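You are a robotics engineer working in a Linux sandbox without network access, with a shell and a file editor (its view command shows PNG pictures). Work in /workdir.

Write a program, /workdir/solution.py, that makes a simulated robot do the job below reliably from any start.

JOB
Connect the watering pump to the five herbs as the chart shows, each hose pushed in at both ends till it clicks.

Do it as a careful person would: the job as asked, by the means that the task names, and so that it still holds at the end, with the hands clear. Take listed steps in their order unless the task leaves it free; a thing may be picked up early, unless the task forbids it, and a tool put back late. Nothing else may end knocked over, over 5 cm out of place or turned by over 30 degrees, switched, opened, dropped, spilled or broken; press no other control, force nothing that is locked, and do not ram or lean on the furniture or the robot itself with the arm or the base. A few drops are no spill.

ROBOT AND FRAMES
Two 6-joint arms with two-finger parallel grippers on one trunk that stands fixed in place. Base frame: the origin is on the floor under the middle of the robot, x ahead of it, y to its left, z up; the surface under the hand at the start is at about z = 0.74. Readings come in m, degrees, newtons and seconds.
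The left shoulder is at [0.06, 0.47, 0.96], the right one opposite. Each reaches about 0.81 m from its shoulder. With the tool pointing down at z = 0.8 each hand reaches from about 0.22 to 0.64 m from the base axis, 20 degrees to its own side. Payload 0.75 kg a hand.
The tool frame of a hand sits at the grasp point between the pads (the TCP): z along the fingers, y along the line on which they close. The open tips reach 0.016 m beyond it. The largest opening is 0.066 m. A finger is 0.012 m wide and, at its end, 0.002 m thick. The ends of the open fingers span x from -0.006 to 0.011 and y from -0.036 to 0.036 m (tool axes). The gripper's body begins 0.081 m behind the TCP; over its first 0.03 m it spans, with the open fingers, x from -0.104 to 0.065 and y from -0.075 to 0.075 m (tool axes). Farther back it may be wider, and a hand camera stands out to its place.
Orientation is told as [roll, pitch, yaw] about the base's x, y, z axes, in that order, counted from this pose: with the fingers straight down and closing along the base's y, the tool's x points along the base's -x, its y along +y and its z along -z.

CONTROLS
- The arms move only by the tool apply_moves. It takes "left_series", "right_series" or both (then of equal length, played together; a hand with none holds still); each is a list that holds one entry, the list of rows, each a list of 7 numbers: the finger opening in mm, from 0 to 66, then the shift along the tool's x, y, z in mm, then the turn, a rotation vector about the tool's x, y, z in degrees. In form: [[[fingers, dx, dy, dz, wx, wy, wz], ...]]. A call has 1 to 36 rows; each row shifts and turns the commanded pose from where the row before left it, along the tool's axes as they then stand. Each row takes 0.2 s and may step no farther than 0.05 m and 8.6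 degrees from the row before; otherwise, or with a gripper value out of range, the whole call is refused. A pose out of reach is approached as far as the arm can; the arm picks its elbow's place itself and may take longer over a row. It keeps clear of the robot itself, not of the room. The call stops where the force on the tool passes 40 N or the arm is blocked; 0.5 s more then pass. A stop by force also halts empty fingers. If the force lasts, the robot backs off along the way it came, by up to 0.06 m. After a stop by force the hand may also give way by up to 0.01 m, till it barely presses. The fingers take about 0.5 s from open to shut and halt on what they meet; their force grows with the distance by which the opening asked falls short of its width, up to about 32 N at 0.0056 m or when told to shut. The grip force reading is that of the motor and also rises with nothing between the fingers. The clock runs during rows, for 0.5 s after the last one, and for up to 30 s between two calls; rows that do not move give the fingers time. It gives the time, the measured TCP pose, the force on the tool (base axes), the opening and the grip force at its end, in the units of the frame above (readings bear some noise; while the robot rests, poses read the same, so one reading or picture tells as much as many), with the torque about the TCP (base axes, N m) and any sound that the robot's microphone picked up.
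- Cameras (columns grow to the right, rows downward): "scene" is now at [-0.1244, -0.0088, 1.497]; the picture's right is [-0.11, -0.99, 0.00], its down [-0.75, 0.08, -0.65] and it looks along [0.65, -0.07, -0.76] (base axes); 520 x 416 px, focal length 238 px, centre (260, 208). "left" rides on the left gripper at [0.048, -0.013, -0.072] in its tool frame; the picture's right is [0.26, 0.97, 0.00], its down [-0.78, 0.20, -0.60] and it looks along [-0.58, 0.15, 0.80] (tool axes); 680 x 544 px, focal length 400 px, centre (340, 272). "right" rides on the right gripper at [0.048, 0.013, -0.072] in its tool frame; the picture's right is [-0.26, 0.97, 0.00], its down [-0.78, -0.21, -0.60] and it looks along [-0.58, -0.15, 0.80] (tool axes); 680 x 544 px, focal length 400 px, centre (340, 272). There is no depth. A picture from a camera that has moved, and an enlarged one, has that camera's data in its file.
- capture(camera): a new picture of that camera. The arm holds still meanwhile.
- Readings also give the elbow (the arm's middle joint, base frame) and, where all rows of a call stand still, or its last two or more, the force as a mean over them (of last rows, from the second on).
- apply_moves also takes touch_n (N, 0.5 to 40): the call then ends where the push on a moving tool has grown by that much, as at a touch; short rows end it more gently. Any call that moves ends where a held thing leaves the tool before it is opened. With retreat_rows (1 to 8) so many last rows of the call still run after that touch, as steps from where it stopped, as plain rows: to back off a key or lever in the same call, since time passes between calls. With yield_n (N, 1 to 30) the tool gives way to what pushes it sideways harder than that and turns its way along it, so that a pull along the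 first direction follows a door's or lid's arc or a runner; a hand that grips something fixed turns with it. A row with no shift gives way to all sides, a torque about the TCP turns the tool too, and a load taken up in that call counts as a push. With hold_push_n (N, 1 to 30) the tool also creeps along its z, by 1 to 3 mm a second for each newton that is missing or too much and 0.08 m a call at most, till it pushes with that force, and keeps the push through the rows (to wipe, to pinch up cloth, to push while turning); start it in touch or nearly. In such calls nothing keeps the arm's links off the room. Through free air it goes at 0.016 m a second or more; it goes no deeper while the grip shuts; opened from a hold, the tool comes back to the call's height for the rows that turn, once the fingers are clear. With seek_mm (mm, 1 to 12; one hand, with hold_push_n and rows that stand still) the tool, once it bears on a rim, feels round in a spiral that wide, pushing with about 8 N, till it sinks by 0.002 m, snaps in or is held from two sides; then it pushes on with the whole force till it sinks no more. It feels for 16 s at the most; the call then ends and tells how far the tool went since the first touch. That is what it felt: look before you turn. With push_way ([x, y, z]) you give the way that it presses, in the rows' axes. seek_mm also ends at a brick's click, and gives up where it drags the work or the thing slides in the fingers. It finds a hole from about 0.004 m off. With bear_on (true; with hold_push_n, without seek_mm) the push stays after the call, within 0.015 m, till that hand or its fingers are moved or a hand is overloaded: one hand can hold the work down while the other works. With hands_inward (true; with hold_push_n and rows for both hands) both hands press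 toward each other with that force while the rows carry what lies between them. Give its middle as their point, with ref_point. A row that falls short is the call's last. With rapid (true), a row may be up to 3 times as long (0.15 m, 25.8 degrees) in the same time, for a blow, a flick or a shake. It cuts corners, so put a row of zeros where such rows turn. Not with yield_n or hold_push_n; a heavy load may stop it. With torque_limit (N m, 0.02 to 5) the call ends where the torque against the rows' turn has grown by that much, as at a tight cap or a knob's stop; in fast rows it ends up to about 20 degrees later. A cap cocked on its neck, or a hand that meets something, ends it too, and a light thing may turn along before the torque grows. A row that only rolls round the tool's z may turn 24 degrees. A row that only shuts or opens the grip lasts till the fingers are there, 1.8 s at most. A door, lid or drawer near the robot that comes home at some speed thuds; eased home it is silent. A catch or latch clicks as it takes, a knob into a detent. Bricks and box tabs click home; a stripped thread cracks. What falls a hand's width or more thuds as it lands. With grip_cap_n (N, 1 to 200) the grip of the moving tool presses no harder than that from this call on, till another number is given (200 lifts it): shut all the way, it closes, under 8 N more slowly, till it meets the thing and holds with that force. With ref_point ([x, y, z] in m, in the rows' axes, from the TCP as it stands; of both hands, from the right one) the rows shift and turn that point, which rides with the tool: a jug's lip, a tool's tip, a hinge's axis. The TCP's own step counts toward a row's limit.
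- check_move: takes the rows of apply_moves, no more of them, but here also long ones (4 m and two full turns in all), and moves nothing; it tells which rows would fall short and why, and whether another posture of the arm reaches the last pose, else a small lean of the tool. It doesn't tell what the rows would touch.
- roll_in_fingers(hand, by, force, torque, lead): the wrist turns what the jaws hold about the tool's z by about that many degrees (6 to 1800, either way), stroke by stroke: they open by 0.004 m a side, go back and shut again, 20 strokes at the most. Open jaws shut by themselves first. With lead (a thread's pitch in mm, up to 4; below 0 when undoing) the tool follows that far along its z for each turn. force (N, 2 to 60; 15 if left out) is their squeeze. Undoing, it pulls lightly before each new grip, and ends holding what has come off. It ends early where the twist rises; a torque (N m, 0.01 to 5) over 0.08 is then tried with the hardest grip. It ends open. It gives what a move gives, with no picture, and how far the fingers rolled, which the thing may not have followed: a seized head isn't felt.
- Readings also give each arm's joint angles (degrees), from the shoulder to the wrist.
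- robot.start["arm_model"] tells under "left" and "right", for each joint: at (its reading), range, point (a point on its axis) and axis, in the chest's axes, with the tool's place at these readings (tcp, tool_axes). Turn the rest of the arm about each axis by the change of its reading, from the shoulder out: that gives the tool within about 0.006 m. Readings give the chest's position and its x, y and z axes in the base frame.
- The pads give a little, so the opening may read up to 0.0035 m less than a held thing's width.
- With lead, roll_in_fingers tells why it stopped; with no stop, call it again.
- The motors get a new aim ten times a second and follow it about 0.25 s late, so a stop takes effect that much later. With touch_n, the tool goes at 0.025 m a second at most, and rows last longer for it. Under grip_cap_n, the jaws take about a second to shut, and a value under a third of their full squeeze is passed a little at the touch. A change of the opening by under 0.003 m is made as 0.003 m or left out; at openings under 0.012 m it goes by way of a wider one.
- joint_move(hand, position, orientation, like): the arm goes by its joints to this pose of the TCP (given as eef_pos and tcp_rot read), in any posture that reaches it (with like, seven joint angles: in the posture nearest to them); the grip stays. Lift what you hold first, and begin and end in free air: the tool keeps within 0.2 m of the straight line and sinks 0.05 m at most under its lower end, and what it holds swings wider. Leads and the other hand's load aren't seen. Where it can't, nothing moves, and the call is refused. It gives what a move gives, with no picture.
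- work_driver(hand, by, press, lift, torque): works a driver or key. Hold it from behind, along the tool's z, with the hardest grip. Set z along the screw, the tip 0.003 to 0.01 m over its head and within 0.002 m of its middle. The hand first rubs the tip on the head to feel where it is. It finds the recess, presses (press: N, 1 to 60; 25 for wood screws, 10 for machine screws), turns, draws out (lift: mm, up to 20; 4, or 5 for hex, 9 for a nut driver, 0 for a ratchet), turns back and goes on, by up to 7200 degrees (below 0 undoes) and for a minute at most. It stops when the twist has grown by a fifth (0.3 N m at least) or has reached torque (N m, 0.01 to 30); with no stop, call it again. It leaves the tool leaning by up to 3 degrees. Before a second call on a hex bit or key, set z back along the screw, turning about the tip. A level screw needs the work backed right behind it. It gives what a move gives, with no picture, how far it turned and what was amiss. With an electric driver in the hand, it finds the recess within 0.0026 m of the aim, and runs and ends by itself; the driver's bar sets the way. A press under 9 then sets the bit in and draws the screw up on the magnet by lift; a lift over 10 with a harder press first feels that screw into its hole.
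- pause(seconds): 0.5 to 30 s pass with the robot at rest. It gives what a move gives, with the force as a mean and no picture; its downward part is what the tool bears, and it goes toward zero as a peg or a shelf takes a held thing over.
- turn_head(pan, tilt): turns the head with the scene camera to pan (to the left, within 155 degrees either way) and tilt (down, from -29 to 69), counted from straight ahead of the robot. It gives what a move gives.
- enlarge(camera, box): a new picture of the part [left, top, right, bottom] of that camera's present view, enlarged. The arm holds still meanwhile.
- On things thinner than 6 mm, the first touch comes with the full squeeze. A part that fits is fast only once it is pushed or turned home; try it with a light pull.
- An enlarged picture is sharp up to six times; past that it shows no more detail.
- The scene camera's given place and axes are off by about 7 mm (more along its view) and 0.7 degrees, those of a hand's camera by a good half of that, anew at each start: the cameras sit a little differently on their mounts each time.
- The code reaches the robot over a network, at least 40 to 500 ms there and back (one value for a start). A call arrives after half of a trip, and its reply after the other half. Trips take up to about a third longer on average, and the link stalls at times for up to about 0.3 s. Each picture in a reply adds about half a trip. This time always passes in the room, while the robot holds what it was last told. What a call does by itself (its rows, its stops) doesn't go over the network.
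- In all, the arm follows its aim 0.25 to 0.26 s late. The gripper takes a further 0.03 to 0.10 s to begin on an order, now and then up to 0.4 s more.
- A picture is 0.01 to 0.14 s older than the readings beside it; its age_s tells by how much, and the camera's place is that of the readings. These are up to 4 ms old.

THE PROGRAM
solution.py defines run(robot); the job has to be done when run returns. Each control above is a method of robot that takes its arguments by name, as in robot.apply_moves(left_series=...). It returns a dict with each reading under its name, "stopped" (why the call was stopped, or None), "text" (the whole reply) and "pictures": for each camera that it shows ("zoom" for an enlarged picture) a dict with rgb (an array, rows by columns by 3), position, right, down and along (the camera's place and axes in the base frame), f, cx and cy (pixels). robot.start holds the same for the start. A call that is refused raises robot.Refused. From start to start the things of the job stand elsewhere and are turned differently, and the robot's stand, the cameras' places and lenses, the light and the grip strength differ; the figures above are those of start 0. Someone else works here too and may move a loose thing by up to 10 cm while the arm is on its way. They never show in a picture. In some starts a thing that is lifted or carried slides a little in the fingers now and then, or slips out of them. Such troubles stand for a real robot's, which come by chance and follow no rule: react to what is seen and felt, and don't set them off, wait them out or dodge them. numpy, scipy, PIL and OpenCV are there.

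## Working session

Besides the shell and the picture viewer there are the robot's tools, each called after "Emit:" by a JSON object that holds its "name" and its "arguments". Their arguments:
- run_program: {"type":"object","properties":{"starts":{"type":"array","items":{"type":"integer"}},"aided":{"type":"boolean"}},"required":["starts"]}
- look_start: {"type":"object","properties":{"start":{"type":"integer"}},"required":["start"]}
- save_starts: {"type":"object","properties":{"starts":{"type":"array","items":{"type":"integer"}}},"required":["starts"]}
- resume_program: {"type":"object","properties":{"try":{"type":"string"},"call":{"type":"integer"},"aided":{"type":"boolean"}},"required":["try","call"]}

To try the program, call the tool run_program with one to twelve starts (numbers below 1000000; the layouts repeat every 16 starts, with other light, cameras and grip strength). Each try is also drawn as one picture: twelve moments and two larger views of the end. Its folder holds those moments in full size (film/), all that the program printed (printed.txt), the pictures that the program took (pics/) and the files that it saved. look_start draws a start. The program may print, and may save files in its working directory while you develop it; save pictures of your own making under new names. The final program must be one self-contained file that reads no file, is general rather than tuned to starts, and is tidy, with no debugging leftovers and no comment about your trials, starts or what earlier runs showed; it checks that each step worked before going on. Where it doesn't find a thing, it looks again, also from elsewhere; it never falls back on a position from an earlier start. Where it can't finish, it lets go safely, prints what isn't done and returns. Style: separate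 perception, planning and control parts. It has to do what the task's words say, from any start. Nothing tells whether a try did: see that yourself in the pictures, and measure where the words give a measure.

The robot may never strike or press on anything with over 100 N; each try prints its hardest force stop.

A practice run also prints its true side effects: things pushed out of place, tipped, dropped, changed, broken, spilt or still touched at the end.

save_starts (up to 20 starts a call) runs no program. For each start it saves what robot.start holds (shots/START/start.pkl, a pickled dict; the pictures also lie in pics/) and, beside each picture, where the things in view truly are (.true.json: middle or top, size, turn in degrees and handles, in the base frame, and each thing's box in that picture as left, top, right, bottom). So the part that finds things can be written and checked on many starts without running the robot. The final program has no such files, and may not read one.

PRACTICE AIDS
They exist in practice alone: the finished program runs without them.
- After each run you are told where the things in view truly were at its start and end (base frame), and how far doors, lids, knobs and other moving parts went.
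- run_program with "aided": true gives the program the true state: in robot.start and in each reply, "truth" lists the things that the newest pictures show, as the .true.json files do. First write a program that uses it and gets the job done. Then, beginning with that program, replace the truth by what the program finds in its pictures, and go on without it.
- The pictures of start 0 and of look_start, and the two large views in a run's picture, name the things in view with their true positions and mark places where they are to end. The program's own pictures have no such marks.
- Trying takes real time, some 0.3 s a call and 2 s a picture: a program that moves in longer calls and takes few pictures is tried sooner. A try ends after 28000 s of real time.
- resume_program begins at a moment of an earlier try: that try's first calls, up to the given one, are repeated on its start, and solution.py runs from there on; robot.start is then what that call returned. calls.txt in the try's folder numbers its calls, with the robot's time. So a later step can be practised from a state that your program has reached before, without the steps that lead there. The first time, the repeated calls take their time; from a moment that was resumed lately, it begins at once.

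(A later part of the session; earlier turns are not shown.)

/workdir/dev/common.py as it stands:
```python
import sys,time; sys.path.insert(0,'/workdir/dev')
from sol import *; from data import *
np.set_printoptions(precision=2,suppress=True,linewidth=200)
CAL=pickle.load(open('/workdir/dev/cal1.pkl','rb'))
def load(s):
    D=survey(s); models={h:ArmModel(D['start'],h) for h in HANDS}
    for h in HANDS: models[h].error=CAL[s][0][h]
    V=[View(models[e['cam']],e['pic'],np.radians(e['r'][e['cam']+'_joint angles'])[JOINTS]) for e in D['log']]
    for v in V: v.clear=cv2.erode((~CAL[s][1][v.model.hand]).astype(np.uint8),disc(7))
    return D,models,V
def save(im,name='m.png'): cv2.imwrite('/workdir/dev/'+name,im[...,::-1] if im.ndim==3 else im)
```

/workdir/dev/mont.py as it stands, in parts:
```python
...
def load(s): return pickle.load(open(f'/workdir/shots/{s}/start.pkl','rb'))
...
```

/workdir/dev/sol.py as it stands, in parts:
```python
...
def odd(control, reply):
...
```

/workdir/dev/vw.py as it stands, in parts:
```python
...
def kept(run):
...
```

Emit:
{"name": "run_program", "arguments": {"starts": [3212,3209,3208,3215,3213,3214,3201,3210,3200], "aided": true}}

```text
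start 3212: the program ran to its end; ended at 963 s after 594 calls; force stops 0; side effects: none; picture: runs/035_start3212/film.png
truly, at the start (base frame, m): red hose middle [0.452, -0.023, 0.743]; red plug middle [0.449, 0.256, 0.748], turned 18.0 degrees; red plug middle [0.453, -0.301, 0.748], turned 33.0 degrees; blue hose middle [0.245, -0.17, 0.743]; blue plug middle [0.237, 0.109, 0.748], turned 17.0 degrees; blue plug middle [0.254, -0.448, 0.748], turned 35.0 degrees; yellow hose middle [0.266, 0.052, 0.743]; yellow plug middle [0.314, -0.222, 0.748], turned 33.0 degrees; black hose middle [0.364, 0.018, 0.744]; black plug middle [0.319, 0.293, 0.748], turned 22.0 degrees; black plug middle [0.416, -0.255, 0.748], turned -80.0 degrees; green hose middle [0.397, -0.151, 0.744]; green plug middle [0.427, 0.114, 0.748], turned -31.0 degrees; green plug middle [0.319, -0.414, 0.748], turned 19.0 degrees
truly, at the end (base frame, m): red hose middle [0.346, -0.092, 0.755]; red plug middle [0.468, 0.072, 0.78], turned 40.0 degrees; blue hose middle [0.334, 0.167, 0.758]; blue plug middle [0.468, 0.295, 0.78], turned -90.0 degrees; blue plug middle [0.468, 0.036, 0.78], turned -135.0 degrees; yellow hose middle [0.363, -0.196, 0.763]; yellow plug middle [0.468, 0.0, 0.78], turned -90.0 degrees; yellow plug middle [0.468, -0.395, 0.78], turned -90.0 degrees; black hose middle [0.333, 0.076, 0.754]; black plug middle [0.468, 0.195, 0.78], turned -66.0 degrees; black plug middle [0.468, -0.036, 0.78], turned -114.0 degrees; green hose middle [0.363, -0.143, 0.757]; green plug middle [0.468, -0.072, 0.78], turned -94.0 degrees
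All five hoses are connected.

start 3209: the program ran to its end; ended at 860 s after 596 calls; force stops 0; side effects: none; picture: runs/035_start3209/film.png
truly, at the start (base frame, m): red hose middle [0.363, 0.055, 0.743]; red plug middle [0.383, 0.327, 0.748], turned 56.0 degrees; red plug middle [0.341, -0.22, 0.748], turned 28.0 degrees; blue hose middle [0.246, -0.125, 0.743]; blue plug middle [0.223, 0.153, 0.748], turned 20.0 degrees; blue plug middle [0.269, -0.402, 0.748], turned 38.0 degrees; yellow hose middle [0.401, -0.153, 0.743]; yellow plug middle [0.446, 0.116, 0.748], turned 42.0 degrees; yellow plug middle [0.363, -0.426, 0.748], turned 0.0 degrees; black hose middle [0.388, 0.054, 0.745]; black plug middle [0.323, 0.324, 0.748], turned 150.0 degrees; black plug middle [0.445, -0.218, 0.748], turned -8.0 degrees; green hose middle [0.319, -0.016, 0.743]; green plug middle [0.364, 0.259, 0.748], turned -100.0 degrees; green plug middle [0.274, -0.291, 0.748], turned 12.0 degrees
truly, at the end (base frame, m): red hose middle [0.373, -0.017, 0.755]; red plug middle [0.468, 0.072, 0.78], turned -136.0 degrees; red plug middle [0.468, -0.195, 0.78], turned 145.0 degrees; blue hose middle [0.335, 0.167, 0.757]; blue plug middle [0.468, 0.295, 0.78], turned 88.0 degrees; blue plug middle [0.468, 0.036, 0.78], turned 63.0 degrees; yellow hose middle [0.368, -0.201, 0.755]; yellow plug middle [0.468, 0.0, 0.78], turned 91.0 degrees; yellow plug middle [0.468, -0.395, 0.78], turned 88.0 degrees; black hose middle [0.359, 0.023, 0.755]; black plug middle [0.468, 0.195, 0.78], turned -48.0 degrees; black plug middle [0.468, -0.036, 0.78], turned -146.0 degrees; green hose middle [0.358, -0.124, 0.76]; green plug middle [0.468, -0.072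, 0.78], turned -92.0 degrees; green plug middle [0.468, -0.295, 0.78], turned 86.0 degrees
All five hoses are connected.

start 3208: the program ran to its end; ended at 895 s after 617 calls; force stops 0; side effects: none; picture: runs/035_start3208/film.png
truly, at the start (base frame, m): red hose middle [0.397, -0.017, 0.743]; red plug middle [0.435, 0.259, 0.748], turned 13.0 degrees; red plug middle [0.358, -0.292, 0.748], turned 19.0 degrees; blue hose middle [0.276, -0.127, 0.743]; blue plug middle [0.33, -0.4, 0.748], turned 49.0 degrees; yellow hose middle [0.378, 0.074, 0.743]; yellow plug middle [0.435, 0.347, 0.748], turned 4.0 degrees; yellow plug middle [0.32, -0.198, 0.748], turned 10.0 degrees; black hose middle [0.432, -0.123, 0.743]; black plug middle [0.464, 0.154, 0.748], turned 12.0 degrees; black plug middle [0.4, -0.4, 0.748], turned 10.0 degrees; green hose middle [0.323, 0.023, 0.744]; green plug middle [0.384, 0.294, 0.748], turned 5.0 degrees; green plug middle [0.262, -0.249, 0.748], turned -102.0 degrees
truly, at the end (base frame, m): red hose middle [0.368, 0.007, 0.762]; red plug middle [0.468, 0.122, 0.78], turned -91.0 degrees; red plug middle [0.467, -0.145, 0.78], turned -102.0 degrees; blue hose middle [0.334, 0.216, 0.759]; blue plug middle [0.468, 0.345, 0.78], turned -84.0 degrees; blue plug middle [0.468, 0.086, 0.78], turned 83.0 degrees; yellow hose middle [0.391, -0.118, 0.758]; yellow plug middle [0.468, 0.05, 0.78], turned 94.0 degrees; yellow plug middle [0.468, -0.344, 0.78], turned 88.0 degrees; black hose middle [0.384, 0.077, 0.758]; black plug middle [0.468, 0.245, 0.78], turned 90.0 degrees; black plug middle [0.468, 0.014, 0.78], turned -98.0 degrees; green hose middle [0.378, -0.073, 0.758]; green plug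 middle [0.468, -0.022, 0.78], turned -92.0 degrees; green plug middle [0.468, -0.245, 0.78], turned 89.0 degrees
All five hoses are connected.

start 3215: the program ran to its end; ended at 1069 s after 692 calls; force stops 0; side effects: none; picture: runs/035_start3215/film.png
truly, at the start (base frame, m): red hose middle [0.446, 0.029, 0.743]; red plug middle [0.455, 0.307, 0.748], turned 37.0 degrees; red plug middle [0.452, -0.25, 0.748], turned 58.0 degrees; blue hose middle [0.282, 0.055, 0.743]; blue plug middle [0.337, 0.328, 0.748], turned 2.0 degrees; blue plug middle [0.223, -0.217, 0.748], turned 169.0 degrees; yellow hose middle [0.373, -0.065, 0.743]; yellow plug middle [0.322, 0.205, 0.751], turned 169.0 degrees; yellow plug middle [0.436, -0.33, 0.748], turned 7.0 degrees; black hose middle [0.396, -0.098, 0.744]; black plug middle [0.417, 0.179, 0.748], turned 111.0 degrees; black plug middle [0.375, -0.375, 0.748], turned -2.0 degrees; green hose middle [0.222, -0.062, 0.743]; green plug middle [0.199, 0.216, 0.748], turned 22.0 degrees; green plug middle [0.245, -0.339, 0.748], turned 22.0 degrees
truly, at the end (base frame, m): red hose middle [0.413, -0.117, 0.755]; red plug middle [0.468, 0.072, 0.78], turned -49.0 degrees; red plug middle [0.468, -0.195, 0.78], turned -95.0 degrees; blue hose middle [0.334, 0.163, 0.757]; blue plug middle [0.468, 0.295, 0.78], turned 87.0 degrees; blue plug middle [0.468, 0.036, 0.78], turned -91.0 degrees; yellow hose middle [0.366, -0.194, 0.756]; yellow plug middle [0.468, 0.0, 0.78], turned 88.0 degrees; yellow plug middle [0.468, -0.395, 0.78], turned 90.0 degrees; black hose middle [0.383, 0.027, 0.759]; black plug middle [0.468, 0.195, 0.78], turned -91.0 degrees; black plug middle [0.467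, -0.037, 0.78], turned -138.0 degrees; green hose middle [0.33, -0.18, 0.759]; green plug middle [0.468, -0.072, 0.78], turned 125.0 degrees; green plug middle [0.468, -0.295, 0.78], turned 95.0 degrees
All five hoses are connected.

start 3213: the program ran to its end; ended at 878 s after 648 calls; force stops 0; side effects: none; picture: runs/035_start3213/film.png
truly, at the start (base frame, m): red hose middle [0.327, -0.022, 0.743]; red plug middle [0.28, 0.252, 0.748], turned 38.0 degrees; red plug middle [0.371, -0.298, 0.748], turned 44.0 degrees; blue plug middle [0.197, 0.09, 0.748], turned 16.0 degrees; yellow hose middle [0.292, -0.219, 0.744]; yellow plug middle [0.223, 0.039, 0.748], turned -48.0 degrees; yellow plug middle [0.288, -0.495, 0.748], turned 42.0 degrees; black hose middle [0.404, -0.161, 0.743]; black plug middle [0.428, 0.116, 0.748], turned 14.0 degrees; black plug middle [0.379, -0.439, 0.748], turned 11.0 degrees; green hose middle [0.301, -0.064, 0.744]; green plug middle [0.391, 0.196, 0.748], turned 140.0 degrees; green plug middle [0.269, -0.331, 0.748], turned 34.0 degrees
truly, at the end (base frame, m): red hose middle [0.338, -0.146, 0.757]; red plug middle [0.468, -0.028, 0.78], turned -89.0 degrees; red plug middle [0.468, -0.295, 0.78], turned 93.0 degrees; blue hose middle [0.334, 0.06, 0.759]; blue plug middle [0.468, 0.195, 0.78], turned -89.0 degrees; blue plug middle [0.468, -0.064, 0.78], turned -90.0 degrees; yellow hose middle [0.364, -0.296, 0.759]; yellow plug middle [0.468, -0.1, 0.78], turned -88.0 degrees; yellow plug middle [0.468, -0.495, 0.78], turned -88.0 degrees; black hose middle [0.339, -0.048, 0.756]; black plug middle [0.468, 0.095, 0.78], turned 82.0 degrees; black plug middle [0.467, -0.136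, 0.78], turned -115.0 degrees; green hose middle [0.335, -0.267, 0.756]; green plug middle [0.468, -0.172, 0.78], turned 91.0 degrees; green plug middle [0.468, -0.395, 0.78], turned 92.0 degrees
All five hoses are connected.

start 3214: the program ran to its end; ended at 1175 s after 881 calls; force stops 0; side effects: none; picture: runs/035_start3214/film.png
truly, at the start (base frame, m): red hose middle [0.428, 0.075, 0.747]; red plug middle [0.475, 0.349, 0.748], turned 174.0 degrees; red plug middle [0.387, -0.2, 0.748], turned -8.0 degrees; blue hose middle [0.306, -0.096, 0.743]; blue plug middle [0.338, 0.181, 0.748], turned 8.0 degrees; blue plug middle [0.274, -0.373, 0.748], turned 26.0 degrees; yellow hose middle [0.441, 0.078, 0.744]; yellow plug middle [0.483, -0.196, 0.748], turned 1.0 degrees; black hose middle [0.406, 0.007, 0.743]; black plug middle [0.376, 0.282, 0.748], turned 28.0 degrees; black plug middle [0.448, -0.266, 0.748], turned 18.0 degrees; green hose middle [0.448, -0.008, 0.744]; green plug middle [0.496, 0.262, 0.748], turned 21.0 degrees; green plug middle [0.397, -0.28, 0.748], turned 152.0 degrees
truly, at the end (base frame, m): red hose middle [0.401, 0.012, 0.754]; red plug middle [0.518, 0.122, 0.78], turned 83.0 degrees; red plug middle [0.518, -0.145, 0.78], turned -102.0 degrees; blue hose middle [0.384, 0.209, 0.76]; blue plug middle [0.518, 0.086, 0.78], turned -89.0 degrees; yellow hose middle [0.433, -0.133, 0.764]; yellow plug middle [0.518, 0.05, 0.78], turned 89.0 degrees; yellow plug middle [0.517, -0.345, 0.781], turned 88.0 degrees; black hose middle [0.437, 0.057, 0.765]; black plug middle [0.518, 0.245, 0.78], turned 92.0 degrees; black plug middle [0.518, 0.014, 0.78], turned -89.0 degrees; green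 hose middle [0.435, -0.132, 0.765]; green plug middle [0.515, -0.022, 0.78], turned 90.0 degrees
Setback: the yellow plug cannot be reached.
Setback: the fingers did not close on the yellow plug alone.
Setback: the yellow plug does not go in.
Setback: the fingers did not close on the yellow plug alone.
Setback: the fingers did not close on the yellow plug alone.
All five hoses are connected.

start 3201: the program ran to its end; ended at 915 s after 589 calls; force stops 1, the hardest at 54 N; side effects: none; picture: runs/035_start3201/film.png
truly, at the start (base frame, m): red hose middle [0.396, -0.034, 0.744]; red plug middle [0.394, 0.244, 0.748], turned -88.0 degrees; red plug middle [0.398, -0.313, 0.748], turned 37.0 degrees; blue hose middle [0.281, -0.124, 0.745]; blue plug middle [0.395, 0.116, 0.753], turned 72.0 degrees; blue plug middle [0.251, -0.396, 0.748], turned 38.0 degrees; yellow hose middle [0.385, 0.077, 0.743]; yellow plug middle [0.418, 0.353, 0.748], turned 18.0 degrees; yellow plug middle [0.352, -0.2, 0.748], turned 15.0 degrees; black hose middle [0.458, -0.017, 0.743]; black plug middle [0.455, 0.262, 0.748], turned 19.0 degrees; black plug middle [0.462, -0.295, 0.748], turned 17.0 degrees; green hose middle [0.285, 0.072, 0.743]; green plug middle [0.262, 0.349, 0.748], turned 47.0 degrees; green plug middle [0.307, -0.206, 0.748], turned 38.0 degrees
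truly, at the end (base frame, m): red hose middle [0.429, -0.036, 0.758]; red plug middle [0.518, 0.122, 0.78], turned 90.0 degrees; red plug middle [0.518, -0.145, 0.78], turned -20.0 degrees; blue hose middle [0.418, 0.177, 0.762]; blue plug middle [0.518, 0.086, 0.78], turned 91.0 degrees; yellow hose middle [0.433, -0.122, 0.757]; yellow plug middle [0.518, 0.05, 0.78], turned -70.0 degrees; yellow plug middle [0.518, -0.345, 0.78], turned 88.0 degrees; black hose middle [0.431, 0.092, 0.76]; black plug middle [0.518, 0.245, 0.78], turned -89.0 degrees; black plug middle [0.517, 0.014, 0.78], turned -90.0 degrees; green hose middle [0.38, -0.131, 0.757]; green plug middle [0.518, -0.022, 0.78], turned -88.0 degrees
Setback: the blue plug cannot be reached.
Setback: the right arm stopped: stopped in row 3 (right hand): the force on the tool passed its limit at 54 N (the readings are from after the stop); the commanded pose is now the measured one.
All five hoses are connected.

start 3210: the program ran to its end; ended at 736 s after 549 calls; force stops 0; side effects: none; picture: runs/035_start3210/film.png
truly, at the start (base frame, m): red hose middle [0.396, 0.092, 0.743]; red plug middle [0.342, 0.363, 0.748], turned 28.0 degrees; red plug middle [0.455, -0.175, 0.748], turned 14.0 degrees; blue hose middle [0.313, -0.111, 0.743]; blue plug middle [0.277, 0.162, 0.748], turned 48.0 degrees; blue plug middle [0.31, -0.389, 0.748], turned 39.0 degrees; yellow hose middle [0.406, -0.154, 0.744]; yellow plug middle [0.461, 0.117, 0.748], turned -11.0 degrees; yellow plug middle [0.36, -0.427, 0.748], turned 52.0 degrees; black hose middle [0.35, 0.017, 0.743]; black plug middle [0.311, 0.293, 0.748], turned 43.0 degrees; black plug middle [0.397, -0.257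, 0.748], turned -74.0 degrees; green hose middle [0.256, -0.047, 0.743]; green plug middle [0.253, 0.231, 0.748], turned 19.0 degrees
truly, at the end (base frame, m): red hose middle [0.378, -0.046, 0.756]; red plug middle [0.468, 0.071, 0.78], turned -168.0 degrees; red plug middle [0.467, -0.195, 0.78], turned 137.0 degrees; blue hose middle [0.334, 0.154, 0.759]; blue plug middle [0.467, 0.295, 0.78], turned -90.0 degrees; blue plug middle [0.468, 0.036, 0.78], turned -95.0 degrees; yellow hose middle [0.365, -0.198, 0.757]; yellow plug middle [0.468, 0.0, 0.78], turned 87.0 degrees; yellow plug middle [0.468, -0.395, 0.78], turned 91.0 degrees; black hose middle [0.331, 0.078, 0.757]; black plug middle [0.468, 0.195, 0.78], turned -57.0 degrees; black plug middle [0.468, -0.036, 0.78], turned -120.0 degrees; green hose middle [0.329, -0.18, 0.759]; green plug middle [0.468, -0.072, 0.78], turned -89.0 degrees; green plug middle [0.467, -0.295, 0.78], turned -90.0 degrees
All five hoses are connected.

start 3200: the program ran to its end; ended at 877 s after 544 calls; force stops 0; side effects: none; picture: runs/035_start3200/film.png
truly, at the start (base frame, m): red hose middle [0.392, 0.048, 0.744]; red plug middle [0.351, 0.32, 0.748], turned 5.0 degrees; red plug middle [0.438, -0.221, 0.748], turned 19.0 degrees; blue hose middle [0.219, 0.039, 0.743]; blue plug middle [0.223, -0.239, 0.748], turned 34.0 degrees; yellow hose middle [0.319, -0.089, 0.743]; yellow plug middle [0.305, 0.189, 0.748], turned 18.0 degrees; yellow plug middle [0.332, -0.368, 0.748], turned 26.0 degrees; black hose middle [0.381, -0.028, 0.743]; black plug middle [0.392, 0.248, 0.748], turned 26.0 degrees; black plug middle [0.391, -0.304, 0.748], turned 18.0 degrees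; green hose middle [0.252, -0.039, 0.743]; green plug middle [0.259, 0.24, 0.748], turned 17.0 degrees; green plug middle [0.245, -0.317, 0.748], turned 15.0 degrees
truly, at the end (base frame, m): red hose middle [0.336, -0.058, 0.755]; red plug middle [0.468, 0.072, 0.78], turned -37.0 degrees; blue hose middle [0.333, 0.16, 0.759]; blue plug middle [0.468, 0.295, 0.78], turned -89.0 degrees; blue plug middle [0.468, 0.036, 0.78], turned -90.0 degrees; yellow hose middle [0.365, -0.198, 0.76]; yellow plug middle [0.468, 0.0, 0.78], turned -89.0 degrees; yellow plug middle [0.468, -0.395, 0.78], turned 91.0 degrees; black hose middle [0.333, 0.066, 0.756]; black plug middle [0.468, 0.195, 0.78], turned -50.0 degrees; black plug middle [0.468, -0.036, 0.78], turned -105.0 degrees; green hose middle [0.329, -0.179, 0.759]; green plug middle [0.468, -0.072, 0.78], turned -90.0 degrees
All five hoses are connected.
```

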